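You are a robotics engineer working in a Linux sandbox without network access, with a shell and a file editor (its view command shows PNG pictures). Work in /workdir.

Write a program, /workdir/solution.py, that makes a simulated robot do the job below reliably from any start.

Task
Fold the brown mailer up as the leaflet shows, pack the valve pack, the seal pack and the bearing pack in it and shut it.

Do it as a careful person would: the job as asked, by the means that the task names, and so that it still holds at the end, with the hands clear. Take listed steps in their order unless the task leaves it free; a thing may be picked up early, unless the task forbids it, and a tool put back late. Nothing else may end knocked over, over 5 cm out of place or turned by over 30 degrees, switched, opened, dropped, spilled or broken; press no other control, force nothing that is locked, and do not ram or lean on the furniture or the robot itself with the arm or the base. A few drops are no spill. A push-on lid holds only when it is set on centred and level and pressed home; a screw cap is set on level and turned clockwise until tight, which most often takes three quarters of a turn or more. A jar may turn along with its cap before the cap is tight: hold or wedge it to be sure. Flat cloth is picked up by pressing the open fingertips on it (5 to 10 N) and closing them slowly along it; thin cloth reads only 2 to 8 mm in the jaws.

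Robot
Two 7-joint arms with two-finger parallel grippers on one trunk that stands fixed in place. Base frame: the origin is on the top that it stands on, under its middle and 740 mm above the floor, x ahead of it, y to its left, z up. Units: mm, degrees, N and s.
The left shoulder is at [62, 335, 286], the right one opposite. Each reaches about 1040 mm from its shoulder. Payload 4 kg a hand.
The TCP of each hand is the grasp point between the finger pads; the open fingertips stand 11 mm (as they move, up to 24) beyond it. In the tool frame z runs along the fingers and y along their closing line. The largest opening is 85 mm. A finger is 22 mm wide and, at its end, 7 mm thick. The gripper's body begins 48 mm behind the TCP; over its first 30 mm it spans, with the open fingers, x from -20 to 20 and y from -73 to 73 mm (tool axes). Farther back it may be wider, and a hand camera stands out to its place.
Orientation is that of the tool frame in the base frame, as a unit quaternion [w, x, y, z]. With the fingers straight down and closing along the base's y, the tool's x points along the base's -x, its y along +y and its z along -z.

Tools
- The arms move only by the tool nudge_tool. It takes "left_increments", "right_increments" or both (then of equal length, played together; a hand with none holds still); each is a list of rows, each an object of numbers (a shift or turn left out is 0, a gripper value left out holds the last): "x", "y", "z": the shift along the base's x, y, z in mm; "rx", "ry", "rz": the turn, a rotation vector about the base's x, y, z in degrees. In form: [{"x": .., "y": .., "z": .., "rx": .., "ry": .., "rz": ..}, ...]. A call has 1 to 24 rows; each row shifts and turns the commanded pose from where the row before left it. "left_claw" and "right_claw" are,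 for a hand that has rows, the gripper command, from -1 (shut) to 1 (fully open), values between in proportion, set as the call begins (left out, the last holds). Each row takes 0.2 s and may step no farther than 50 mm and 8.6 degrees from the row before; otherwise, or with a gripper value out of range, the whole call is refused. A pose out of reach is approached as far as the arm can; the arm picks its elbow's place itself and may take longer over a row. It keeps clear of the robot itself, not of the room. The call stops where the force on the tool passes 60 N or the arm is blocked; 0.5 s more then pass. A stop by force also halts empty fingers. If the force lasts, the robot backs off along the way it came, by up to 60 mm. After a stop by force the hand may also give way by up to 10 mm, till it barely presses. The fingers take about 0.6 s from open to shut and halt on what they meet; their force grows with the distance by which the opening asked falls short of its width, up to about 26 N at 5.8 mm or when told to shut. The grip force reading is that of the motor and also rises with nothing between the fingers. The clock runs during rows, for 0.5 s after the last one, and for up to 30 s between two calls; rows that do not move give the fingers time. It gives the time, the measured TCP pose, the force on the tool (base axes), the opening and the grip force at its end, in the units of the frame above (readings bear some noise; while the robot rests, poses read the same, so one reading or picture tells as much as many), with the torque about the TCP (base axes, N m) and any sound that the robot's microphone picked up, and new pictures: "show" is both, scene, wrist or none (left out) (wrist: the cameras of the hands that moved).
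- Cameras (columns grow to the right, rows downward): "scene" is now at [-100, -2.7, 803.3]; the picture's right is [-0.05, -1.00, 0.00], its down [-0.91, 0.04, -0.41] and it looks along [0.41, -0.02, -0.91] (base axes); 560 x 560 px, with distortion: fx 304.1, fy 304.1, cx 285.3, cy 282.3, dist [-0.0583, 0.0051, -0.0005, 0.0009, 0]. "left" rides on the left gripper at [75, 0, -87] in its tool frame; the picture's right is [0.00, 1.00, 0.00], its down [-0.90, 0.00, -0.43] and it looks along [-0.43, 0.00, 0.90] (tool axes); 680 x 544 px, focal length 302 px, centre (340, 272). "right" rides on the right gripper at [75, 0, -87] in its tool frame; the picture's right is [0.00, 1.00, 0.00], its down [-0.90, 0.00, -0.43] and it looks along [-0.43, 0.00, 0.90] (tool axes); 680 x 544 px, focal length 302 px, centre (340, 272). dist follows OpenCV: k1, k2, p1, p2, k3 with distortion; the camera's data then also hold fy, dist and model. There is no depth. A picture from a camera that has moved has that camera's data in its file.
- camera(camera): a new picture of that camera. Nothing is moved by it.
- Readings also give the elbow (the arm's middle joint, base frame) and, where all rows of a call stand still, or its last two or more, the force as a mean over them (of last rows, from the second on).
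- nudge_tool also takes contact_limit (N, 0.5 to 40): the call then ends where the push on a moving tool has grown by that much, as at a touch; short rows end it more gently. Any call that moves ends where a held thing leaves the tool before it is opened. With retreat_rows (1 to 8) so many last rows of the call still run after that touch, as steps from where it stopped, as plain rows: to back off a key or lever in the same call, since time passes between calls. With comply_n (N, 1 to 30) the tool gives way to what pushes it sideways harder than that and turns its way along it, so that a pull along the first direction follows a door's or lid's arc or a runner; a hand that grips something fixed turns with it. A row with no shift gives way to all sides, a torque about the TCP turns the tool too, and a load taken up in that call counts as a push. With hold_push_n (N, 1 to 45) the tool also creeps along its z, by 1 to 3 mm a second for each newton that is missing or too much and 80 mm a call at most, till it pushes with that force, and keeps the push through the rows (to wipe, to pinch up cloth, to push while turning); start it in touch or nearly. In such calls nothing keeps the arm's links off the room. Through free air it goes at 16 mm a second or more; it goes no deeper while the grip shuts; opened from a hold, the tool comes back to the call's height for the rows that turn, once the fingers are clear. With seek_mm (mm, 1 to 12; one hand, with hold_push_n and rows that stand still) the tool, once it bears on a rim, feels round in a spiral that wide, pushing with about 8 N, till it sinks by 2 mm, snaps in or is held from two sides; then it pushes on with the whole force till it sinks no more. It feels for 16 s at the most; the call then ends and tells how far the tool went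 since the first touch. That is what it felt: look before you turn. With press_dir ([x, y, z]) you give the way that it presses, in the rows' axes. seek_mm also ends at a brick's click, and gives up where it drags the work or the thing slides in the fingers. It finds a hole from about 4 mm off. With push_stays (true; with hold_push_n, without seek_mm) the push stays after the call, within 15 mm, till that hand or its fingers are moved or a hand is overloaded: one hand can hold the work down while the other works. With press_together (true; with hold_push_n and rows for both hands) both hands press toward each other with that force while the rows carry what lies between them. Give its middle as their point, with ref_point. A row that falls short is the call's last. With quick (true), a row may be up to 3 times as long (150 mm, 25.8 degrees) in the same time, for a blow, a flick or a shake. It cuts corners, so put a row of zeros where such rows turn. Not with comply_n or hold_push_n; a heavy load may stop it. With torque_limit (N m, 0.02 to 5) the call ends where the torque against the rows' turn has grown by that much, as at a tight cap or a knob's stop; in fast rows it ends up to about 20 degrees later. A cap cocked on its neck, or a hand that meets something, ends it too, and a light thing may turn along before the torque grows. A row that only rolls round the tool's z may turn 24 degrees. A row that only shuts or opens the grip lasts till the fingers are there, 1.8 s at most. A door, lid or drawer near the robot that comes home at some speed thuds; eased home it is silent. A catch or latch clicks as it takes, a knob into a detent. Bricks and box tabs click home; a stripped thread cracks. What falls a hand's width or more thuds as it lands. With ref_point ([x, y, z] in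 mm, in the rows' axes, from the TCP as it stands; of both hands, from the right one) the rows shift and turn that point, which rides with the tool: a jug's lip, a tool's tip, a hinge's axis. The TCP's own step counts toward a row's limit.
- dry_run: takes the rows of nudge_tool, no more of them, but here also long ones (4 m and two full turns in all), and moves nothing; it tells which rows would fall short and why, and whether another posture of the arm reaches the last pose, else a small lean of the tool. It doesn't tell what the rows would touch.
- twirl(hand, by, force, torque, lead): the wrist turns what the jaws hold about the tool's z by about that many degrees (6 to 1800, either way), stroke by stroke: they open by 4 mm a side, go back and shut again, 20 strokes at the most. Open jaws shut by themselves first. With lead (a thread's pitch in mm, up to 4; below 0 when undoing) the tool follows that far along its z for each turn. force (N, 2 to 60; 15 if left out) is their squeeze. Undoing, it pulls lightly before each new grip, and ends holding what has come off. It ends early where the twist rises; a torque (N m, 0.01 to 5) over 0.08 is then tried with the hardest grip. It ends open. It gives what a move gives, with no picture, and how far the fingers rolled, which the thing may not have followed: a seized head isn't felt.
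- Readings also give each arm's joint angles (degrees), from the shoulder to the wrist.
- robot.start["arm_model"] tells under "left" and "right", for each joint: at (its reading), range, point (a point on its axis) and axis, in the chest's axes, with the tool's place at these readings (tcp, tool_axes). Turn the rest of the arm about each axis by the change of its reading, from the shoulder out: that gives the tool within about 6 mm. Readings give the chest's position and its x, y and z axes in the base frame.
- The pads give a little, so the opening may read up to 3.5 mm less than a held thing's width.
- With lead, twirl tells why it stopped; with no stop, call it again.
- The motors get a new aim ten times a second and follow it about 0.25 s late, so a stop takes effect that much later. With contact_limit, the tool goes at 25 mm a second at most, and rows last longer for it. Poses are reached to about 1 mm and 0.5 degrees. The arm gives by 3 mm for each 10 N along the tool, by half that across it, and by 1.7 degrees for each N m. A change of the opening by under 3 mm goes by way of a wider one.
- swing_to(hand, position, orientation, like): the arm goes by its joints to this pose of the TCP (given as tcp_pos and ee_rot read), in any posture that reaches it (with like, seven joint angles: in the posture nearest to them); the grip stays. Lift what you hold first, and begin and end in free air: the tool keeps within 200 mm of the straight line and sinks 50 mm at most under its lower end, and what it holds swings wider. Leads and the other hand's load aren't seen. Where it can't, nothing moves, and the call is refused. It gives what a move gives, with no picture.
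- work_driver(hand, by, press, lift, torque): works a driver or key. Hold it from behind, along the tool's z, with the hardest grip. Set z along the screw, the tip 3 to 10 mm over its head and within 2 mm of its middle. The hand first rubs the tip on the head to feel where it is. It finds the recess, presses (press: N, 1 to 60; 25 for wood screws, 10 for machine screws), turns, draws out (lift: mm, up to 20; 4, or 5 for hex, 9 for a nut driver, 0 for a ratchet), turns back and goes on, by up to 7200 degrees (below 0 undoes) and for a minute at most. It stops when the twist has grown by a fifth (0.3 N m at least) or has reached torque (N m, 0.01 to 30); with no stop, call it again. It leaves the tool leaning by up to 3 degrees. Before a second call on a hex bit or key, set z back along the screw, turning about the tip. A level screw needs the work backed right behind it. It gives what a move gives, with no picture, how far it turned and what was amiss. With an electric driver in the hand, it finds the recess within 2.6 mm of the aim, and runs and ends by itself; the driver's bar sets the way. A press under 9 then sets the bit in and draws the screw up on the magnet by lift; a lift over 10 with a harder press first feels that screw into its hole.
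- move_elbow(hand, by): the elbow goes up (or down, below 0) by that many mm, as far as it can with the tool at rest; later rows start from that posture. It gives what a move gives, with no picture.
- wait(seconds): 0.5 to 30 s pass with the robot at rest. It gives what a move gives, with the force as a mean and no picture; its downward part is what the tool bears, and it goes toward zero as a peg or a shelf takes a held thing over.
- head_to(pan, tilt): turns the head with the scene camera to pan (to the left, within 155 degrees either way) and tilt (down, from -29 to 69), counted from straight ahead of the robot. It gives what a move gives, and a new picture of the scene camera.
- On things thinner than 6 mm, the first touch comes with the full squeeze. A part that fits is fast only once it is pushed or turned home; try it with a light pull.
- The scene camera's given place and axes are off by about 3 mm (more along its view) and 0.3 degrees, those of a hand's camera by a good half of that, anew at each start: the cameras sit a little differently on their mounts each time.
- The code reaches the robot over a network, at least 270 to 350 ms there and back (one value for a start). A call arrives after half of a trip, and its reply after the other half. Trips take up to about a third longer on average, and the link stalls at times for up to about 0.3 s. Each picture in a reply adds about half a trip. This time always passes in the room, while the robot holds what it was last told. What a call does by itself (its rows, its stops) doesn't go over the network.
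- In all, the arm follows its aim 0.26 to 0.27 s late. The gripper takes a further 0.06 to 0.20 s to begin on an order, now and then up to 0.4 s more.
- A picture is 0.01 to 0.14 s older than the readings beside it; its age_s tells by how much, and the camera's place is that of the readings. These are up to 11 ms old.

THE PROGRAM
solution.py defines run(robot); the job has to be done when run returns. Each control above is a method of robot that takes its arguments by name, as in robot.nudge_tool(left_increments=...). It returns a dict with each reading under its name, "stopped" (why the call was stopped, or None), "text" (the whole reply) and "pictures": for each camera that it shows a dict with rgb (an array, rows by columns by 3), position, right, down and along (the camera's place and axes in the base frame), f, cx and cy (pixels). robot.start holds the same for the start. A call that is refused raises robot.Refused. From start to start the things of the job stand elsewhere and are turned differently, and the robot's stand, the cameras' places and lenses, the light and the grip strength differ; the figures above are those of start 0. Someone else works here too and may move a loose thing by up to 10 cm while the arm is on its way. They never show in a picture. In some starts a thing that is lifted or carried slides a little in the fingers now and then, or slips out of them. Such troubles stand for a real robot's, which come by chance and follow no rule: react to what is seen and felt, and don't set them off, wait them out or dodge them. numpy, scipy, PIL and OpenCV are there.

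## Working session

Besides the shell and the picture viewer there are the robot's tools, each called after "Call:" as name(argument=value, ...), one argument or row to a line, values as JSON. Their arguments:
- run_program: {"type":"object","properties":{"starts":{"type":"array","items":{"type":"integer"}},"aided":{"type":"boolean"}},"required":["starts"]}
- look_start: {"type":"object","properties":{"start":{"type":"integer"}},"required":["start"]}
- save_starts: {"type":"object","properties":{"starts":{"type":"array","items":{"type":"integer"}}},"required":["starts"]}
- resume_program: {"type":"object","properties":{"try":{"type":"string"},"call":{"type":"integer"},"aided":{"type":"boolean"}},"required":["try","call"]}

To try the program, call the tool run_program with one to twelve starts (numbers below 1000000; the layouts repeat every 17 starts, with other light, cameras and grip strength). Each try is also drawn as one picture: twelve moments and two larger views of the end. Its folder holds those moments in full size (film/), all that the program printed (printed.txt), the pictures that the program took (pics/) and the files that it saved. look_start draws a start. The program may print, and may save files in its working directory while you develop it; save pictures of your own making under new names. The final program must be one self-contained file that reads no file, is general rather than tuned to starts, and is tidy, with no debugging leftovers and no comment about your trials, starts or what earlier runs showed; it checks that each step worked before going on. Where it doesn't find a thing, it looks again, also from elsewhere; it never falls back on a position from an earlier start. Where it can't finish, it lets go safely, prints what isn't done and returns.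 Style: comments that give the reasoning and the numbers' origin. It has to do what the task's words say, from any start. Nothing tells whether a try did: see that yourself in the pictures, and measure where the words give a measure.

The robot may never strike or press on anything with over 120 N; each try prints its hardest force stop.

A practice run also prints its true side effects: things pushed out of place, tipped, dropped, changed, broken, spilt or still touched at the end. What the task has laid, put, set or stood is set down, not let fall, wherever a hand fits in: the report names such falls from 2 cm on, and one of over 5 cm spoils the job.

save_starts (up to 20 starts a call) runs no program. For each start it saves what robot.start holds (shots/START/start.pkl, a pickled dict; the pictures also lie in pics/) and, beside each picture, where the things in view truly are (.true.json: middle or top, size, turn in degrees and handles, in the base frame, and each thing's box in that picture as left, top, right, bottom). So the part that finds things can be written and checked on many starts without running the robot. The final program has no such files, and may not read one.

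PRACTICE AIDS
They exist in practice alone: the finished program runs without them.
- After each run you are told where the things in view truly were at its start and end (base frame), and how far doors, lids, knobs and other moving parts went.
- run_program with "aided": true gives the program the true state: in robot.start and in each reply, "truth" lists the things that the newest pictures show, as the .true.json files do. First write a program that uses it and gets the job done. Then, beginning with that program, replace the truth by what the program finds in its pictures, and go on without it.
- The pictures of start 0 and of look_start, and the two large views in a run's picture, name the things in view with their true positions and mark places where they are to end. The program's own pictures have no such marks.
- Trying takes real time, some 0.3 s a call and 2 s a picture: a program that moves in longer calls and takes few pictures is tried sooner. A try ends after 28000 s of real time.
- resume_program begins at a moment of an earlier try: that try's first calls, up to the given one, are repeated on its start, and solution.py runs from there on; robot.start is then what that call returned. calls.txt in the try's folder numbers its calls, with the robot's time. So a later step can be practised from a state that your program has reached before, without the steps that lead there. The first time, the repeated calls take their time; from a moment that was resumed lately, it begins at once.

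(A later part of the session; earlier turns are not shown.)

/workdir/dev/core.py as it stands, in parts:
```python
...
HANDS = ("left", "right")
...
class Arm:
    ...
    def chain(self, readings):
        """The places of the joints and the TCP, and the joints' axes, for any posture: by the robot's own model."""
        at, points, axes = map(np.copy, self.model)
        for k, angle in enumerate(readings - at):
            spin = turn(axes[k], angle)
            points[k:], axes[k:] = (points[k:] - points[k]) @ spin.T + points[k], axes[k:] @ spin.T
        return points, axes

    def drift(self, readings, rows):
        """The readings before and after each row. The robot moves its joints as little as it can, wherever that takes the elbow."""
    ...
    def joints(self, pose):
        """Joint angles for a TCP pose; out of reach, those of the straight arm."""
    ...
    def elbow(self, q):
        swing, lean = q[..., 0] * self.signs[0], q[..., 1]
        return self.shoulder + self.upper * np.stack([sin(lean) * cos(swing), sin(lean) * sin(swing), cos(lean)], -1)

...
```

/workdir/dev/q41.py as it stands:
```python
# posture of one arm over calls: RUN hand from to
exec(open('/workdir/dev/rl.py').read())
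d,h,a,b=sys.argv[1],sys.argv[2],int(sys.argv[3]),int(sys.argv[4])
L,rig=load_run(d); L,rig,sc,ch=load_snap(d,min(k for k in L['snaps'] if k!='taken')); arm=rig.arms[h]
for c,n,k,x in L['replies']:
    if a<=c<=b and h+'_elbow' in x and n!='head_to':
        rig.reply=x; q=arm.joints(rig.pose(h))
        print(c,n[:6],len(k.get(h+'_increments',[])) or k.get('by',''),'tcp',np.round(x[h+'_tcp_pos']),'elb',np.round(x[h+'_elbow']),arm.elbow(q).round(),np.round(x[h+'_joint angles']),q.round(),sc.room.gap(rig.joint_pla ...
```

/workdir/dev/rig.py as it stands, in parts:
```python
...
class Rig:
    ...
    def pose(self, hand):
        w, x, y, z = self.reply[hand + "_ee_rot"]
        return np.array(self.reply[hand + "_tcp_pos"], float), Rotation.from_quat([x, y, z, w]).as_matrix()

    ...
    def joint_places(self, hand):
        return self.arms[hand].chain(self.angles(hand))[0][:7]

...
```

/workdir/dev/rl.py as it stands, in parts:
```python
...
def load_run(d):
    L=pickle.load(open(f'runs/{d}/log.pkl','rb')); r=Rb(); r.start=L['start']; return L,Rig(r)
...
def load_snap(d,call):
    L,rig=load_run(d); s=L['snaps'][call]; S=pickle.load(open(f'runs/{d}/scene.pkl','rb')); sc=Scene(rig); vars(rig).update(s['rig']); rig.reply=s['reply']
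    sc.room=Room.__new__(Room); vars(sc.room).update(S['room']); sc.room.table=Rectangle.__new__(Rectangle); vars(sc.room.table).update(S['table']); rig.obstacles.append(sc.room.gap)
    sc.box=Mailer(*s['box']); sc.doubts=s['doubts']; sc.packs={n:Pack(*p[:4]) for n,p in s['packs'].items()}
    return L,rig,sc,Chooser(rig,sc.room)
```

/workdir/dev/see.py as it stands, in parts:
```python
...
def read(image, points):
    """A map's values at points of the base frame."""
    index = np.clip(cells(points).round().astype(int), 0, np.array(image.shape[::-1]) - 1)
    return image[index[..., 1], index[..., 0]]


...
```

```bash
cd /workdir; for r in runs/063_*; do echo $r; grep '!!' $r/log.txt | cut -c1-150; done; echo; grep -n '' runs/063_start141/log.txt | sed -n '/fold_wing 1/,$p' | cut -c1-230 | head -90
```

```text
runs/063_start120
  !! Slip stopped in row 2 (left hand): the force on the tool changed by as much as was asked; the commanded pose now lies on the row's line, as far a
runs/063_start122
  !! Slip the arms find no way to work together [313 576s]
  !! easier None cpu 0
runs/063_start124
runs/063_start125
runs/063_start127
runs/063_start129
  !! Slip the seal pack was lost from sight [55 130s]
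runs/063_start130
  !! Slip the bearing pack is not in the hand [33 91s]
runs/063_start132
  !! Slip the seal pack is not in the hand [36 97s]
runs/063_start134
  !! Slip the valve pack is not in the hand [46 114s]
  !! Slip the seal pack was lost from sight [84 190s]
  !! Slip the seal pack was lost from sight [132 298s]
  !! Slip the seal pack was lost from sight [163 364s]
  !! Slip no edge was felt [382 746s]
  !! Slip stopped in row 3 (left hand): the held thing left the tool; the commanded pose is now the measured one [507 966s]
runs/063_start141
  !! Slip the mailer lies elsewhere [415 768s]
  !! Slip the arms find no way to work together [422 782s]
  !! easier [305 240  66] cpu 1
  !! Slip the arms find no way to work together [425 790s]
  !! easier [305 240  66] cpu 1
  !! Slip the arms find no way to work together [428 796s]
runs/063_start142
runs/063_start149
  !! Slip stopped in row 9 (right hand): the arm was blocked (upper arm on something outside); the commanded pose is now the measured one [474 843s]

326:fold_wing 1 [391 720s]
327:    [392 727s] l[124.  89. 267.] F[ 0.4 -0.6 -1. ] w0.0 r[-64. -13. 273.] F[-0.5 -0.3 -0.3] w29.6
328:    [393 729s] l[131. 101. 155.] F[-1.3 -0.8  0.7] w0.0 r[-35.  65. 268.] F[ 0.7 -0.5 -0.6] w29.6
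329:    elbow [394 730s] left 52 -> 52 1.1s tool 0.0 
330:  way[394 730s] 25 left lean(15,-12,+u)@[129. 101. 155.] hold lean(0,-1,+u)@[-35.  65. 217.]
331:  look[397 732s] (298,237,64) shift 1 edges 696 stray 0.028 n2 cpu 0.3 
332:    [398 735s] r[-34.  65. 217.] F[-0.5  0.5 -0.5] w29.6
333:    [399 736s] r[-34.  65. 217.] F[ 0.9 -0.1  0.7] w2.5
334:    [400 738s] r[-34.  65. 217.] F[-2.7 -0.3 11.4] w2.5
335:  look[403 739s] (298,237,64) shift 0 edges 354 stray 0.024 n2 cpu 0.3 
336:    [404 743s] l[ 66.  36. 154.] F[ 1.6 -0.9 -0.7] w0.0
337:    [405 745s] l[ 66.  46. 154.] F[ 0.  -2.3  0.1] w0.0
338:    [407 757s] l[126.  33. 153.] F[ 0.8  0.4 -0.5] w0.0
339:  look[410 759s] (298,237,64) shift 2 edges 307 stray 0.023 n4 cpu 1.1 w+=97
340:fold_wing -1 [410 759s]
341:    [411 763s] r[-35.  64. 233.] F[0.3 0.4 1.1] w38.1 right hand out of reach, approached as far as the arm can: row 3 (row 3: the arm would mee
342:    elbow [411 763s] left 82 -> 82 0.0s tool 0.0 
343:    [412 767s] r[-125.  108.  168.] F[-0.7  3.1 22. ] w3.2 l[ -1.  63. 268.] F[-0.   0.3  0.1] w29.8
344:  way[412 767s] 26 right lean(-15,-12,+u)@[-129.  104.  154.] hold lean(-0,-0,+u)@[ -0.  66. 217.]
345:  look[415 768s] (140,236,-25) shift 317 edges 37 stray 0.251 n4 cpu 2.2 w+=98
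346:  !! Slip the mailer lies elsewhere [415 768s]
347:  look[418 773s] (139,236,-25) shift 1 edges 42 stray 0.246 n6 cpu 4.0 
348:stand_back [418 773s]
349:    [419 781s] l[279. 138. 266.] F[-0.5  0.1 -0.1] w29.8 r[ 341. -184.  254.] F[-2.1  1.6 -1. ] w3.1
350:  look[422 782s] (452,-19,133) shift 633 edges 75 stray 0.160 n6 cpu 3.3 front=94~3
351:fold_wing -1 [422 782s]
352:  approach failed: the arms find no way to work together 80 50 []
353:  !! Slip the arms find no way to work together [422 782s]
354:  look[425 790s] (451,-17,133) shift 2 edges 97 stray 0.160 n2 cpu 0.3 front=97~3
355:  !! easier [305 240  66] cpu 1
356:fold_wing -1 [425 790s]
357:  approach failed: the arms find no way to work together 72 50 []
358:  !! Slip the arms find no way to work together [425 790s]
359:  look[428 796s] (451,-17,132) shift 1 edges 95 stray 0.166 n2 cpu 0.3 
360:  !! easier [305 240  66] cpu 1
361:fold_wing -1 [428 796s]
362:  approach failed: the arms find no way to work together 80 50 []
363:  !! Slip the arms find no way to work together [428 796s]
364:  look[431 802s] (452,-17,132) shift 1 edges 91 stray 0.157 n2 cpu 0.4 front=99~3 w+=101
365:stand_back [431 802s]
366:    [432 804s] l[ 192. -170.  266.] F[-0.2  0.3 -0.5] w29.8 r[ 15. 101. 265.] F[ 0.6 -0.  -1.2] w3.1
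```

View /workdir/runs/063_start141/film.png

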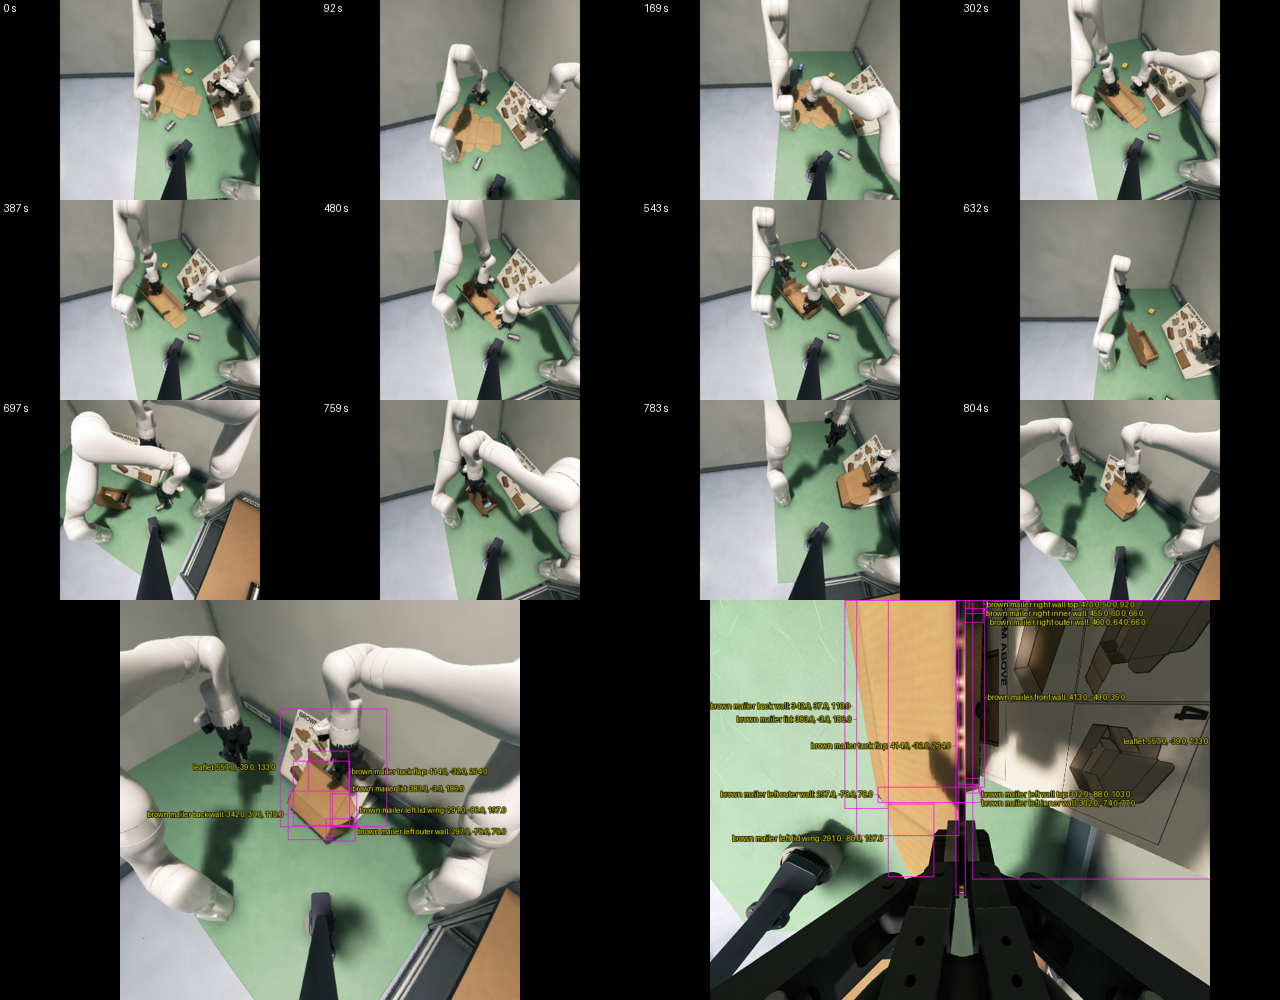

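```bash
cd /workdir && python3 - <<'E'
exec(open('/workdir/dev/rl.py').read())
L,rig=load_run('063_start141'); 
for c,n,k,x in L['replies']:
    if c in (411,): print(x['text'][:900])
E
Q=1 python3 dev/q41.py 063_start141 left 400 412;  Q=1 python3 dev/q41.py 063_start141 right 400 412; echo; Q=1 python3 dev/q41.py 063_start149 right 458 492 | grep -v camera;  grep -n '' runs/063_start149/log.txt | sed -n '/bend tuck/,$p' | cut -c1-200 | head -42
```

```text
time_s: 762.9
left_tcp_pos: [336.2, 370.9, 171.4]
left_ee_rot: [-0.045, 0.771, 0.546, -0.325]
left_contact_force: [0.5, -1.0, -0.5]
left_torque: [0.0, 0.03, 0.01]
left_gripper_width: 0.0
left_gripper_force: 25.8
left_joint angles: [3.7, 36.8, 30.6, 100.2, -17.5, 87.4, -35.5]
left_elbow: [313.6, 318.8, 618.6]
right_tcp_pos: [225.3, 233.4, 255.2]
right_ee_rot: [-0.007, 0.848, 0.531, 0.0]
right_contact_force: [-0.2, 0.4, 1.1]
right_torque: [-0.02, -0.04, 0.02]
right_gripper_width: 38.1
right_gripper_force: 0.0
right_joint angles: [77.8, 40.4, 10.2, 57.4, -7.3, 82.2, -5.0]
right_elbow: [121.1, -62.3, 603.9]
right hand out of reach, approached as far as the arm can: row 3 (row 3: the arm would meet the other arm; short by 26.0 mm and 0.0 degrees)
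right joints allow a turn about the tool's z of: [190.0, 0.0]
chest position: [0.0, -0.1, 285.8]
chest axes: [[1.0, 0.0, 0.0], [0.0, 1.0, 0.0], [0.0
400 nudge_  tcp [270. 402. 178.] elb [175. 320. 690.] [155. 368. 694.] [  8.  16.  36. 122.  -9.  65. -32.] [-22.  14.   0. 121.  -2.  64. -43.] 647.0 
404 nudge_ 8 tcp [307. 318. 172.] elb [284. 294. 639.] [269. 369. 649.] [ 10.  32.  30. 108. -20.  83. -40.] [-11.  30.   0. 107. -11.  79. -55.] 551.0 
405 nudge_ 5 tcp [298. 323. 172.] elb [280. 300. 642.] [264. 371. 651.] [ 10.  32.  30. 110. -19.  82. -39.] [-11.  30.   0. 109. -10.  79. -54.] 556.0 
406 wait  tcp [298. 323. 172.] elb [280. 300. 642.] [264. 371. 651.] [ 10.  32.  30. 110. -19.  82. -39.] [-11.  30.   0. 109. -10.  79. -54.] 556.0 
407 nudge_ 3 tcp [336. 371. 172.] elb [319. 318. 622.] [289. 397. 633.] [  4.  37.  31. 100. -18.  88. -35.] [-16.  34.   0.  99.  -7.  84. -51.] 549.0 
411 nudge_  tcp [336. 371. 171.] elb [314. 319. 619.] [289. 396. 633.] [  4.  37.  31. 100. -18.  87. -36.] [-16.  35.   0.  99.  -7.  84. -51.] 548.0 
412 nudge_ 16 tcp [242. 264. 291.] elb [-20. 402. 692.] [-39. 366. 693.] [ 37. -15.  12. 122.   3.  74. -89.] [ 20. -14.  -0. 122.   0.  73. -83.] 682.0 
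400 nudge_ 5 tcp [224. 234. 241.] elb [120. -60. 604.] [139. -65. 603.] [78. 41. 10. 59. -8. 80. -5.] [73. 41. -0. 59. -1. 80. -9.] 414.0 
404 nudge_  tcp [224. 235. 241.] elb [121. -60. 603.] [138. -65. 603.] [78. 41. 10. 59. -8. 80. -5.] [73. 41. -0. 59. -1. 80. -9.] 414.0 
405 nudge_  tcp [224. 235. 241.] elb [124. -58. 605.] [138. -65. 603.] [78. 41. 10. 59. -8. 80. -5.] [74. 41. -0. 59. -1. 80. -9.] 414.0 
406 wait  tcp [224. 235. 241.] elb [124. -58. 605.] [139. -65. 603.] [78. 41. 10. 59. -8. 80. -5.] [73. 41. -0. 59. -1. 80. -9.] 414.0 
407 nudge_  tcp [225. 235. 241.] elb [124. -58. 605.] [139. -66. 604.] [78. 41. 10. 59. -8. 80. -5.] [73. 41. -0. 59. -1. 80. -9.] 413.0 
411 nudge_ 3 tcp [225. 233. 255.] elb [121. -62. 604.] [138. -69. 606.] [78. 40. 10. 57. -7. 82. -5.] [73. 40. -0. 57. -1. 82. -9.] 411.0 
412 nudge_ 16 tcp [148. 164. 190.] elb [ 100. -179.  676.] [ 103. -178.  676.] [ 77.  22.   4. 106. -19.  35.   2.] [ 74.  22.  -0. 106. -16.  35.  -1.] 346.0 

458 nudge_  tcp [254. 120. 172.] elb [ 256. -274.  653.] [ 170. -205.  672.] [ 18.  30. -42. 121. -43.  13.  48.] [ 49.  23.  -0. 122. -75.  30.  75.] 165.0 
459 move_e 44.05588975794194 tcp [254. 119. 172.] elb [ 185. -214.  670.] [ 170. -205.  672.] [ 44.  24.  -5. 122. -74.  28.  74.] [ 49.  23.  -0. 122. -75.  30.  75.] 260.0 
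460 nudge_ 12 tcp [284. 273. 274.] elb [  89. -154.  668.] [ 114. -165.  669.] [83. 25. 16. 96. -9. 20.  1.] [ 72.  24.  -0.  96.  13.  20. -18.] 370.0 
461 move_e 28.361905969387408 tcp [284. 273. 274.] elb [  87. -154.  672.] [ 114. -165.  669.] [83. 25. 16. 96. -9. 20.  1.] [ 72.  24.  -0.  96.  13.  20. -18.] 371.0 
462 swing_  tcp [284. 273. 274.] elb [ 122. -170.  671.] [ 114. -165.  669.] [ 71.  24.  -0.  96.  13.  21. -18.] [ 72.  24.  -0.  96.  13.  21. -18.] 340.0 
466 nudge_  tcp [284. 273. 274.] elb [ 122. -170.  671.] [ 114. -165.  669.] [ 72.  24.  -0.  96.  13.  20. -18.] [ 72.  24.  -0.  96.  14.  21. -18.] 340.0 
467 nudge_  tcp [284. 273. 274.] elb [ 122. -170.  671.] [ 114. -165.  669.] [ 72.  24.  -0.  96.  13.  20. -18.] [ 72.  24.  -0.  96.  13.  21. -18.] 340.0 
468 nudge_  tcp [284. 273. 274.] elb [ 122. -170.  671.] [ 114. -165.  669.] [ 72.  24.  -0.  96.  13.  20. -18.] [ 72.  24.  -0.  96.  13.  21. -18.] 340.0 
472 nudge_ 3 tcp [298. 302. 236.] elb [ 139. -126.  649.] [ 130. -126.  647.] [ 71.  31.   0.  93.  13.  17. -18.] [ 71.  31.  -0.  93.  14.  17. -18.] 357.0 
473 nudge_ 1 tcp [300. 303. 236.] elb [ 139. -126.  649.] [ 130. -126.  647.] [ 71.  31.   0.  93.  13.  17. -18.] [ 71.  31.  -0.  93.  14.  17. -19.] 357.0 
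474 nudge_ 14 tcp [304. 300. 215.] elb [ 437. -255.  459.] [ 261. -113.  585.] [ 13.  66. -67.  94. -13.  11.  17.] [ 47.  45.  -0.  96. -95.  54.  68.] 55.0 
475 nudge_ 3 tcp [289. 299. 219.] elb [ 435. -253.  456.] [ 257. -113.  588.] [ 13.  67. -68.  95. -13.  12.  17.] [ 48.  44.  -0.  96. -94.  55.  68.] 54.0 
479 move_e 156.19707886997708 tcp [289. 298. 219.] elb [ 303. -157.  582.] [ 257. -113.  588.] [ 37.  46. -17.  96. -88.  45.  69.] [ 48.  44.  -0.  97. -94.  55.  69.] 219.0 
480 nudge_  tcp [289. 298. 219.] elb [ 303. -157.  582.] [ 257. -113.  588.] [ 37.  46. -17.  96. -88.  45.  69.] [ 48.  44.  -0.  97. -94.  55.  69.] 219.0 
481 nudge_ 12 tcp [277. 209. 260.] elb [ 197. -235.  673.] [ 157. -205.  676.] [ 36.  24. -21. 110. -70.  24.  60.] [ 52.  22.  -0. 111. -78.  32.  65.] 237.0 
482 swing_  tcp [277. 209. 260.] elb [ 163. -207.  678.] [ 158. -206.  676.] [ 52.  22.   0. 111. -78.  33.  66.] [ 52.  22.  -0. 111. -79.  32.  66.] 280.0 
486 nudge_  tcp [277. 209. 260.] elb [ 160. -207.  676.] [ 158. -205.  676.] [ 52.  22.  -0. 111. -78.  33.  66.] [ 52.  22.  -0. 111. -79.  33.  66.] 280.0 
487 nudge_  tcp [277. 209. 260.] elb [ 160. -207.  676.] [ 158. -206.  676.] [ 52.  22.  -0. 111. -78.  33.  66.] [ 52.  22.  -0. 111. -79.  33.  66.] 280.0 
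488 nudge_  tcp [277. 209. 260.] elb [ 160. -207.  676.] [ 158. -206.  676.] [ 52.  22.  -0. 111. -78.  33.  66.] [ 52.  22.  -0. 111. -79.  33.  66.] 280.0 
492 nudge_ 3 tcp [271. 248. 230.] elb [ 180. -173.  657.] [ 170. -167.  658.] [ 54.  28.  -2. 107. -83.  28.  68.] [ 56.  28.  -0. 107. -84.  29.  68.] 294.0 
377:bend tuck_folding [457 812s]
378:    [458 815s] l[ -0.  67. 263.] F[-0.  -0.1 -0.2] w37.8
379:    elbow [459 818s] right 112 -> 18 2.7s tool 0.8 
380:    [460 822s] l[114.  17.  78.] F[-0.4 -0.8  0.5] w62.0 r[ 26.  65. 256.] F[-0.  -0.2  1. ] w30.0
381:    elbow [461 823s] left 49 -> 8 1.5s tool 0.3 
382:    swing [462 825s] right [83. 25. 16. 96. -9. 20.  1.] [ 71.  24.  -0.  96.  13.  21. -18.] 2.2s tool 0.5 
383:  way[462 825s] 3 right lean(-40,-0,+u)@[ 28.  65. 256.] hold lean(26,-0,+u)@[110.  14.  61.]
384:  look[465 827s] (339,235,65) shift 1 edges 444 stray 0.052 n2 cpu 0.6 w+=99 w-=88~15
385:    [466 829s] l[113.  13.  66.] F[ 0.5 -0.1 -0.7] w62.0
386:    [467 832s] l[111.  13.  60.] F[ 0.4  2.1 30.6] w70.1
387:    [468 834s] l[111.  13.  60.] F[ 8.3  3.  30.2] w69.5
388:  look[471 835s] (339,234,65) shift 0 edges 407 stray 0.044 n2 cpu 0.5 w-=88~15
389:    [472 839s] r[ 60.  66. 218.] F[-0.8  0.2  0.4] w30.0
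390:    [473 841s] r[ 61.  65. 218.] F[-0.4 -0.3  1.3] w2.9
391:    [474 843s] r[ 60.  75. 205.] F[-0.2 -2.5  2.3] w3.4 stopped in row 9 (right hand): the arm was blocked (upper arm on something outside); the commanded pose is now
392:  !! Slip stopped in row 9 (right hand): the arm was blocked (upper arm on something outside); the commanded pose is now the measured one [474 843s]
393:    [475 845s] r[ 51.  88. 210.] F[-0.7 -0.1  0.7] w37.8 stopped in row 3 (right hand): the arm was blocked (upper arm on something outside); the commanded pose is now
394:  look[478 847s] (338,234,65) shift 1 edges 282 stray 0.031 n2 cpu 1.0 back=86 lid=-3 tuck=38 w-=88~15
395:bend tuck_folding [478 847s]
396:    elbow [479 853s] right 262 -> 64 6.4s tool 0.6 
397:    [480 854s] l[113.  13.  76.] F[ 0.5  0.3 -0.2] w62.5
398:    [481 857s] r[-34.  54. 245.] F[-1.2 -1.   0.1] w29.8 l[113.  14.  78.] F[-0.4  1.  -0.2] w62.5
399:    swing [482 859s] right [ 36.  24. -21. 110. -70.  24.  60.] [ 52.  22.   0. 111. -78.  33.  66.] 1.9s tool 0.6 
400:  way[482 859s] 24 right lean(-44,-23,+u)@[-32.  55. 246.] hold lean(26,-0,+u)@[110.  14.  61.]
401:  look[485 860s] (338,234,64) shift 1 edges 412 stray 0.035 n2 cpu 0.7 lid=-3 tuck=39 w+=96 w-=88~15
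402:    [486 863s] l[113.  14.  66.] F[ 0.3 -0.2  0.2] w62.5
403:    [487 866s] l[110.  13.  61.] F[ 1.2  2.4 31.9] w69.1
404:    [488 868s] l[110.  14.  61.] F[ 5.9  0.6 28.8] w69.1
405:  look[491 869s] (338,234,64) shift 0 edges 369 stray 0.032 n2 cpu 0.7 w-=88~15
406:    [492 872s] r[ -1.  76. 214.] F[ 0.  -0.1 -0.2] w29.8
407:    [493 875s] r[ -1.  75. 213.] F[-1.7 -1.3  0.4] w3.4
408:    [494 879s] r[ -0. 102. 186.] F[-4.  -2.5  1.4] w2.8
409:    [495 881s] r[ -0.  86. 209.] F[-2.4  0.4 -0.3] w3.5
410:    [496 884s] r[-29.  63. 236.] F[ 0.2 -0.2 -0.7] w38.0
411:  look[499 885s] (337,233,64) shift 2 edges 373 stray 0.029 n2 cpu 0.9 lid=-8 tuck=54 w-=88~15
412:push_lid [499 885s]
413:    [500 893s] r[-32. 136. 174.] F[-0.   0.3  0.3] w0.0
414:    elbow [501 895s] right 76 -> 4 2.2s tool 0.7 
415:    [502 896s] r[-34. 138. 150.] F[0.  1.1 0.9] w0.0
416:  way[502 896s] 34 right lean(-0,-0,-v)@[-35. 139. 150.] hold lean(26,-0,+u)@[110.  14.  61.]
417:  look[505 898s] (336,232,64) shift 1 edges 270 stray 0.019 n2 cpu 0.9 lid=-5 tuck=52~3 o+=91 w-=97
418:    [506 903s] r[-36.  63. 170.] F[-0.2  1.3  0.5] w0.0
```

```bash
cd /workdir && grep -v '^    ' runs/063_start134/log.txt | head -60 | cut -c1-200; echo; grep -v '^    ' runs/063_start129/log.txt | head -24 | cut -c1-200; echo; grep -h 'swing \[' runs/063*/log.txt | awk '{print $(NF-2), $NF}' | sort | uniq -c | sort -k2 -n | tail -30
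```

```text
  valve pack [  66. -149.  146.] (85, 40, 20) true None
  seal pack [ 317. -118.   -2.] (60, 45, 17) true None
  bearing pack [224. 498. 121.] (75, 35, 17) true None
places [289. 194. 108.] [345   0  90] [390.  -0.  90.] cpu 13
carry valve pack spare_places [20 53s]
  search [39 101s] 3 valve pack [  65. -147.  146.] (85, 40, 20) true None
  grasp left (40,) lean(-0,-0,+u)@[0. 0. 7.] to [316. 556.   0.]
  !! Slip the valve pack is not in the hand [46 114s]
  search [49 116s] 3 valve pack [  65. -143.  141.] (85, 40, 20) true None
  look[52 119s] (289,194,108) shift 1 edges 261 stray 0.018 n2 cpu 0.4 
carry seal pack spare_places [52 119s]
  search [63 144s] 6 seal pack [ 317. -119.   -1.] (60, 45, 17) true None
  search [70 160s] 6 seal pack [ 316. -119.   -2.] (60, 45, 17) true None
  search [77 175s] 6 seal pack [ 317. -119.    0.] (60, 45, 17) true None
  search [84 190s] 6 seal pack [ 317. -119.   -1.] (60, 45, 17) true None
  !! Slip the seal pack was lost from sight [84 190s]
  look[87 192s] (289,194,108) shift 0 edges 500 stray 0.026 n2 cpu 0.4 
carry valve pack spare_places [87 192s]
  search [91 203s] 3 valve pack [  64. -145.  140.] (85, 40, 20) true None
  grasp left (40,) lean(-0,-0,-u)@[0. 0. 7.] to [316. 556.   0.]
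  look[104 230s] (289,194,108) shift 0 edges 375 stray 0.027 n2 cpu 0.5 
carry seal pack spare_places [104 230s]
  search [111 249s] 6 seal pack [ 317. -119.   -2.] (60, 45, 17) true None
  search [118 264s] 6 seal pack [ 317. -119.   -2.] (60, 45, 17) true None
  search [125 281s] 6 seal pack [ 317. -119.   -1.] (60, 45, 17) true None
  search [132 298s] 6 seal pack [ 317. -119.   -1.] (60, 45, 17) true None
  !! Slip the seal pack was lost from sight [132 298s]
  look[135 299s] (289,194,108) shift 0 edges 486 stray 0.026 n2 cpu 0.5 
carry seal pack spare_places [135 299s]
  search [142 316s] 6 seal pack [ 317. -118.   -1.] (60, 45, 17) true None
  search [149 332s] 6 seal pack [ 317. -119.   -1.] (60, 45, 17) true None
  search [156 348s] 6 seal pack [ 317. -119.   -1.] (60, 45, 17) true None
  search [163 364s] 6 seal pack [ 317. -119.   -1.] (60, 45, 17) true None
  !! Slip the seal pack was lost from sight [163 364s]
  look[166 366s] (289,194,108) shift 0 edges 501 stray 0.025 n2 cpu 0.5 
prise front [166 366s]
  way[167 373s] 24 left lean(-0,-0,-v)@[  30. -148.   13.] hold lean(-0,12,+u)@[30. 35.  6.]
  look[170 375s] (289,194,108) shift 0 edges 200 stray 0.024 n2 cpu 0.5 
  look[176 383s] (289,194,108) shift 1 edges 203 stray 0.018 n2 cpu 0.5 
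  look[185 397s] (289,194,108) shift 0 edges 245 stray 0.016 n2 cpu 0.7 front=55
haul [185 397s]
  look[191 406s] (289,192,108) shift 2 edges 318 stray 0.024 n2 cpu 0.5 front=55
drag [193 411s]
  tip 21 right lean(-0,-10,+u)@[-30. -72.  36.] hold lean(-0,22,+v)@[ 45. 150.   8.]
tip_floor [194 416s]
  look[197 418s] (389,-2,90) shift 2 edges 312 stray 0.024 n2 cpu 0.7 front=82
  look[204 434s] (389,-2,90) shift 0 edges 231 stray 0.012 n2 cpu 0.6 front=82
  look[227 485s] (392,-3,91) shift 4 edges 757 stray 0.019 n2 cpu 0.5 back=63
drag [228 488s]
  look[235 498s] (345,-3,90) shift 4 edges 756 stray 0.019 n2 cpu 0.6 front=62 back=65
overfold [235 498s]
  way[238 508s] 22 left lean(-0,-24,-v)@[  70. -121.   36.] hold lean(-0,-0,+u)@[-75.  15.   4.]
  look[241 509s] (344,-3,90) shift 1 edges 651 stray 0.012 n2 cpu 0.6 front=62
  look[247 517s] (344,-3,90) shift 0 edges 658 stray 0.011 n2 cpu 0.4 
  look[252 527s] (343,-3,91) shift 1 edges 656 stray 0.014 n2 cpu 0.5 front=76
fold_ear be+ [252 527s]
  way[255 538s] 23 left lean(38,-19,+u)@[163. 111.  32.] hold lean(-0,-0,+u)@[-70. -10.   4.]
  look[258 539s] (343,-3,91) shift 1 edges 542 stray 0.013 n2 cpu 0.5 front=77 be+=0
  look[264 547s] (343,-3,91) shift 1 edges 540 stray 0.009 n2 cpu 0.3 
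  look[269 556s] (343,-3,91) shift 1 edges 233 stray 0.010 n2 cpu 0.5 back=72 be+=78~4

  valve pack [ 42. 184. 134.] (85, 40, 20) true None
  seal pack [245. 156.  -4.] (60, 45, 17) true None
  bearing pack [ 249. -452.   -8.] (75, 35, 17) true None
places [ 185. -154.  275.] [345   0  90] [375. -35. 105.] cpu 13
carry valve pack spare_places [12 33s]
  search [16 58s] 3 valve pack [ 45. 183. 134.] (85, 40, 20) true None
  grasp left (40,) lean(-30,-0,-u)@[1. 0. 8.] to [380. 396.   0.]
  look[27 77s] (186,-155,275) shift 2 edges 412 stray 0.071 n5 cpu 3.0 
carry seal pack spare_places [27 77s]
  search [34 93s] 6 seal pack [244. 156.  -5.] (60, 45, 17) true None
  search [41 105s] 6 seal pack [243. 156.  -4.] (60, 45, 17) true None
  search [48 117s] 6 seal pack [243. 156.  -2.] (60, 45, 17) true None
  search [55 130s] 6 seal pack [244. 156.  -6.] (60, 45, 17) true None
  !! Slip the seal pack was lost from sight [55 130s]
  look[58 132s] (186,-155,275) shift 1 edges 439 stray 0.043 n2 cpu 0.4 
carry seal pack spare_places [58 132s]
  search [65 145s] 6 seal pack [243. 156.  -8.] (60, 45, 17) true None
  search [69 152s] 3 seal pack [246. 158.  -6.] (60, 45, 17) true None
  grasp left (45,) lean(15,-0,+u)@[-1.  0.  4.] to [508. 268.   0.]
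  look[80 170s] (186,-155,275) shift 0 edges 411 stray 0.037 n2 cpu 0.5 
swing [80 170s]
  way[86 196s] 3 right lean(-0,-18,-u)@[-112.  283.   16.] hold lean(-0,-22,-u)@[-80. 100.   7.]
  look[89 198s] (187,-154,275) shift 2 edges 206 stray 0.041 n2 cpu 0.4 
  look[94 204s] (187,-154,275) shift 0 edges 213 stray 0.034 n2 cpu 0.5 

      2 2.0s 0.4
      2 2.0s 0.6
      2 2.0s 0.7
      3 2.0s 0.5
      1 2.1s 0.3
      2 2.1s 0.2
      2 2.1s 0.4
      2 2.1s 0.7
      2 2.1s 0.9
      3 2.1s 0.5
      1 2.2s 0.3
      1 2.2s 0.4
      1 2.2s 0.8
      1 2.2s 1.0
      2 2.2s 0.6
      4 2.2s 0.5
      1 2.3s 0.3
      1 2.3s 0.4
      1 2.3s 0.6
      1 2.3s 0.7
      2 2.3s 0.5
      1 2.4s 0.4
      1 2.4s 0.6
      2 2.4s 0.2
      1 2.5s 0.8
      3 2.5s 0.5
      1 2.6s 0.5
      1 2.8s 0.3
      1 3.0s 0.4
      1 3.1s 0.5
```

```bash
cd /workdir && sed -n '/^PACK_SIZES/,$p' dev/see.py; cat dev/lib2.py | head -30; ls dev/q3[0-9].py | while read f; do echo $f $(head -c 150 $f | tr '\n' ' '); done
```

```text
PACK_SIZES = {"valve pack": (85, 40, 20), "seal pack": (60, 45, 17), "bearing pack": (75, 35, 17)}


class Pack(collections.namedtuple("Pack", "x y yaw size")):
    """A pack as it lies: size is its length, width and height that way up."""

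    def pose(self):
        return np.array([self.x, self.y, 0]), turn(W, self.yaw)

    def corners(self, spare=0.0):
        middle = (self.x, self.y, self.size[2] / 2)
        return CORNERS * (np.divide(self.size, 2) + (spare, spare, 0)) @ turn(W, self.yaw).T + middle

    def footprint(self, spare=0.0):
        return cv2.convexHull(self.corners(spare)[:, :2].astype(np.float32))[:, 0]

    def points(self):
        grid = np.stack(np.meshgrid(*(np.linspace(-a / 2, a / 2, 2 + int(a / 10)) for a in self.size)), -1).reshape(-1, 3)
        return grid @ turn(W, self.yaw).T + (self.x, self.y, self.size[2] / 2)


def glare(view):
    """Where the light bleaches the table. A label is as pale, but has lettering within every 25 pixels."""
    return opened((view.light > 450) & (view.green > np.maximum(view.warm, view.blue) + 0.02), 12) > 0


def likeness(view, name):
    """How much each pixel looks like this pack: its own colour counts fully, its white label less."""
    blue = (view.blue > 0.2) & ~view.table
    plain = ~(blue | view.yellow | view.card | view.table | glare(view))
    if name == "bearing pack":
        # Its dark rim is so thin that from afar it only darkens the table's green.
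        own = grown(plain, 2) & (view.light < 0.85 * cv2.blur(view.light, (21, 21)))
        plain = grown(plain, 1)
    else:
        own = blue if name == "valve pack" else view.yellow
    # Blurred into the label, yellow takes on the card's colour.
    plain |= view.card & grown(own, 3) & (name == "seal pack")
    return np.where(view.hidden, 0, np.where(own, 1, np.where(plain, 0.8, -1))).astype(np.float32), own


def fit_pack(views, name, seeds, free, tumbled):
    """The pack near a seed, on the free part of the table, whose outline takes in most of its colours; and how sure that is (0 to 1)."""
    looks = [(view, *likeness(view, name)) for view in views]

    def sums(pack, spare=0.0):
        """Likeness, own colour and visible area inside the outline, summed over the views."""
        total = np.zeros(3)
        for view, like, own in looks:
            outline = view.project(pack.corners(spare))
            low, high = np.clip(np.int32([outline.min(0), outline.max(0) + 2]), 0, like.shape[::-1])
            if (high > low).all() and view.local(pack.corners())[:, 2].min() > 40:
                window = slice(low[1], high[1]), slice(low[0], high[0])
                mask = np.zeros(like[window].shape, np.uint8)
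                cv2.fillConvexPoly(mask, cv2.convexHull(np.int32((outline - low) * 8)), 255, cv2.LINE_AA, 3)
                total += [(mask * image[window]).sum(dtype=float) for image in (like, own, ~view.hidden)]
        return total

    def climb(pack, steps):
        best = sums(pack)[0]
        for step in steps:
            for _ in range(8):
                moves = [pack._replace(**{key: getattr(pack, key) + s * step * (1 + (key == "yaw"))})
                         for key in ("x", "y", "yaw") for s in (1, -1)]
                scores = [sums(move)[0] for move in moves]
                if max(scores) <= best:
                    break
                best, pack = max(scores), moves[np.argmax(scores)]
        return pack

    def sureness(pack):
        """Its colours must fill the outline and end there."""
        (like, own, seen), around = sums(pack), sums(pack, 7)
        ring = (around[0] - like) / max(around[2] - seen, 1)
        return (like / max(seen, 1) - (1 + ring) / 2) * min(8 * own / max(seen, 1), 1) * min(seen / (150 * 255), 1)

    length, width, height = PACK_SIZES[name]
    found = []
    for x, y in seeds:
        # A pack that has slipped from the hand may have come to lie on its side.
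        for size, odds in (((length, width, height), 1), ((length, height, width), 0.85), ((width, height, length), 0.7))[:1 + 2 * tumbled]:
            tries = [Pack(x, y, yaw, size) for yaw in range(0, 180, 20)]
            if sums(tries[0], 15)[1] > 10 * 255:
                pack = climb(max(tries, key=lambda pack: sums(pack)[0]), (8, 4, 2))
                found.append((sureness(pack) * odds * read(free, pack.corners(-8)).all(), pack))
    sure, pack = max(found, key=lambda item: item[0], default=(0, None))
    return (climb(pack, (1, 0.5)), sure) if sure > 0.3 else (None, sure)


def pack_seeds(views, free):
    """Middles of small patches on the free part of the table that are neither table nor card."""
    seeds = []
    for view in views:
        other = mapped([view], lambda view: ~(view.table | glare(view) | view.card & ~grown(view.yellow, 3) | view.hidden), 15) > 0.5
        for patch in blobs(opened(other & free, 1), 500):
            if len(patch) * CELL ** 2 < 12000 and all(np.linalg.norm(patch.mean(0) - seed) > 20 for seed in seeds):
                seeds.append(patch.mean(0))
    return seeds
import os; os.environ['PARTS']=os.environ.get('PARTS','core rig see scene plans place')
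exec(open('/workdir/dev/lib.py').read())
def scene_data(n):
    f=glob.glob(f'data/scene{n}.pkl')
    return pickle.load(open(f[0],'rb'))
def load_scene(n,rig=None):
    d=scene_data(n); r,T,M=load(n); r.start|=d['reply']; rig=rig or Rig(r); sc=Scene(rig)
    sc.room=Room.__new__(Room); vars(sc.room).update(d['room']); sc.room.table=Rectangle.__new__(Rectangle); vars(sc.room.table).update(d['table'])
    sc.box=Mailer(*d['box']); sc.packs={k:Pack(*p[:4]) for k,p in d['packs'].items()}; rig.obstacles.append(sc.room.gap)
    return sc
def reh():
    return [(Mailer(0,0,0,f),Step([Plan(*p) for p in s[0]],[Plan(*p) for p in s[1]],g)) for f,s,g in pickle.load(open('data/reh.pkl','rb'))]
def picture(sc,boxes=(),name=None):
    im=np.full(MAP.shape[:2]+(3,),255,np.uint8); im[sc.room.table.inside(MAP)>0]=(170,220,170); im[sc.room.gap(np.dstack([MAP,np.full(MAP.shape[:2],0)]))<0]=(90,90,255)
    im[sc.room.gap(np.dstack([MAP,np.full(MAP.shape[:2],300)]))<0]=(200,200,200)
    for k,b in enumerate([sc.box,*boxes]):
        for f in b.faces()[::2]: cv2.polylines(im,[cells(f).round().astype(np.int32)],True,[(150,80,0),(255,0,0),(0,0,0),(255,0,255)][min(k,3)])
    for p in sc.packs.values(): im[painted([cv2.convexHull(p.corners()[:,:2].astype(np.float32))[:,0]])>0]=(255,150,0)
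    for p in ((10,0),(60,333),(60,-333)): cv2.circle(im,tuple(cells(np.array(p)).astype(int).tolist()),12,(0,0,0),-1)
    return im[110:460,90:570][::-1,::-1].copy()
dev/q30.py # rim holds: both hands at each call of the last steps, in the true box frame of the last look exec(open('/workdir/dev/rl.py').read()) import re for d
dev/q31.py exec(open('/workdir/dev/rl.py').read()) rows=[] for d in sorted(glob.glob('runs/054_*')): L,rig=load_run(d[5:]); prev=None for c,m,k,x in L['r
dev/q32.py exec(open('/workdir/dev/q27.py').read().split("if __name__")[0]) for d in sys.argv[1:]: try: vs=pano(d) except Exception as e: print(d,'skip')
dev/q33.py import pickle,sys,numpy as np,collections R=collections.defaultdict(list) for d in sys.argv[1:]: L=pickle.load(open(f'/workdir/runs/{d}/log.pkl','
dev/q34.py # replay looks: RUN:call (number in the look line)... exec(open('/workdir/dev/rl.py').read()) _f=Eyes.fit def fit(s,views,guess,loose,far): f=_f(s
dev/q35.py exec(open('/workdir/dev/lib2.py').read()) sc=load_scene(0); ch=Chooser(sc.rig,sc.room); R=reh() def mk(a,b,c,d): def slack(self,q): limits
dev/q36.py exec(open('/workdir/dev/q27.py').read().split("if __name__")[0]) ims=[] for d in sys.argv[1:]: vs=pano(d); n=mapped(vs,lambda v:~v.robot); g=mappe
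dev/q37.py import pickle,glob,numpy as np,sys for n in sys.argv[1:]: s=pickle.load(open(f'/workdir/shots/{n}/start.pkl','rb')); print(n,[(int(s['pictures'][c
dev/q38.py # the holder during the first roll exec(open('/workdir/dev/rl.py').read()) import re for d in sys.argv[1:]: d=os.path.basename(d.rstrip('/'));
dev/q39.py # replay a pack search: RUN snapcall searchcall name exec(open('/workdir/dev/rl.py').read()) d,c0,c,name=sys.argv[1],int(sys.argv[2]),int(sys.argv[3])
```

```bash
cd /workdir && cat > dev/q48.py <<'E'
# predicted elbow gap to obstacles on every nudge call against the real one
exec(open('/workdir/dev/rl.py').read())
for d in sys.argv[1:]:
    L,rig=load_run(d); sn=[k for k in L['snaps'] if k!='taken']
    if not sn: continue
    L,rig,sc,ch=load_snap(d,min(sn)); prev=None; out=[]
    G=lambda e: np.min([o(np.atleast_2d(e)) for o in rig.obstacles],0)
    for c,nm,k,x in L['replies']:
        if nm=='nudge_tool' and prev is not None:
            for h in HANDS:
                if h+'_increments' in k:
                    arm=rig.arms[h]; R=arm.drift(prev[h+'_joint angles'],k[h+'_increments']); E=np.array([arm.chain(a)[0][3] for a in R]); g=G(E)
                    rig.reply=x; real=G(rig.joint_places(h)[3])[0]; plan=G(arm.elbow(arm.joints(rig.pose(h))))[0]
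                    if g.min()<115 or real<115 or abs(R[:,5]).min()<9: out.append(f"{c}{h[0]}:n{len(R)-1} pred{g.min():.0f}@{g.argmin()} real{real:.0f} plan{plan:.0f} q6 {abs(R[:,5]).min():.0f}")
        if 'left_joint angles' in x: prev=x
    print(d,len(out),' | '.join(out[:10]))
E
python3 dev/q48.py 061_start115 061_start107 $(ls runs | grep ^063)
```

```text
061_start115 1 184r:n11 pred159@2 real55 plan294 q6 0
061_start107 10 123l:n12 pred493@1 real599 plan517 q6 1 | 124l:n6 pred476@3 real495 plan513 q6 0 | 177r:n1 pred174@1 real167 plan287 q6 1 | 180r:n1 pred179@0 real188 plan271 q6 1 | 192r:n11 pred63@5 real116 plan301 q6 1 | 193r:n3 pred89@2 real92 plan305 q6 33 | 275r:n1 pred119@1 real90 plan203 q6 27 | 324r:n24 pred75@14 real237 plan207 q6 47 | 453r:n14 pred91@11 real80 plan248 q6 49 | 454r:n6 pred80@0 real208 plan304 q6 51
063_start120 1 185r:n1 pred402@0 real463 plan393 q6 7
063_start122 3 317r:n5 pred115@3 real117 plan96 q6 47 | 434r:n12 pred102@6 real180 plan176 q6 47 | 452r:n14 pred115@7 real129 plan139 q6 45
063_start124 5 130l:n12 pred483@1 real600 plan517 q6 4 | 131l:n6 pred470@3 real483 plan512 q6 0 | 278r:n15 pred134@15 real93 plan202 q6 29 | 453r:n14 pred110@11 real108 plan253 q6 50 | 454r:n6 pred108@0 real222 plan301 q6 51
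063_start125 0 
063_start127 0 
063_start129 0 
063_start130 1 287l:n1 pred223@1 real210 plan280 q6 7
063_start132 1 149l:n6 pred517@3 real515 plan529 q6 7
063_start134 0 
063_start141 2 126l:n12 pred495@1 real600 plan517 q6 1 | 127l:n6 pred478@4 real503 plan512 q6 1
063_start142 0 
063_start149 2 474r:n14 pred-4@10 real55 plan279 q6 9 | 475r:n3 pred27@3 real54 plan282 q6 11
```

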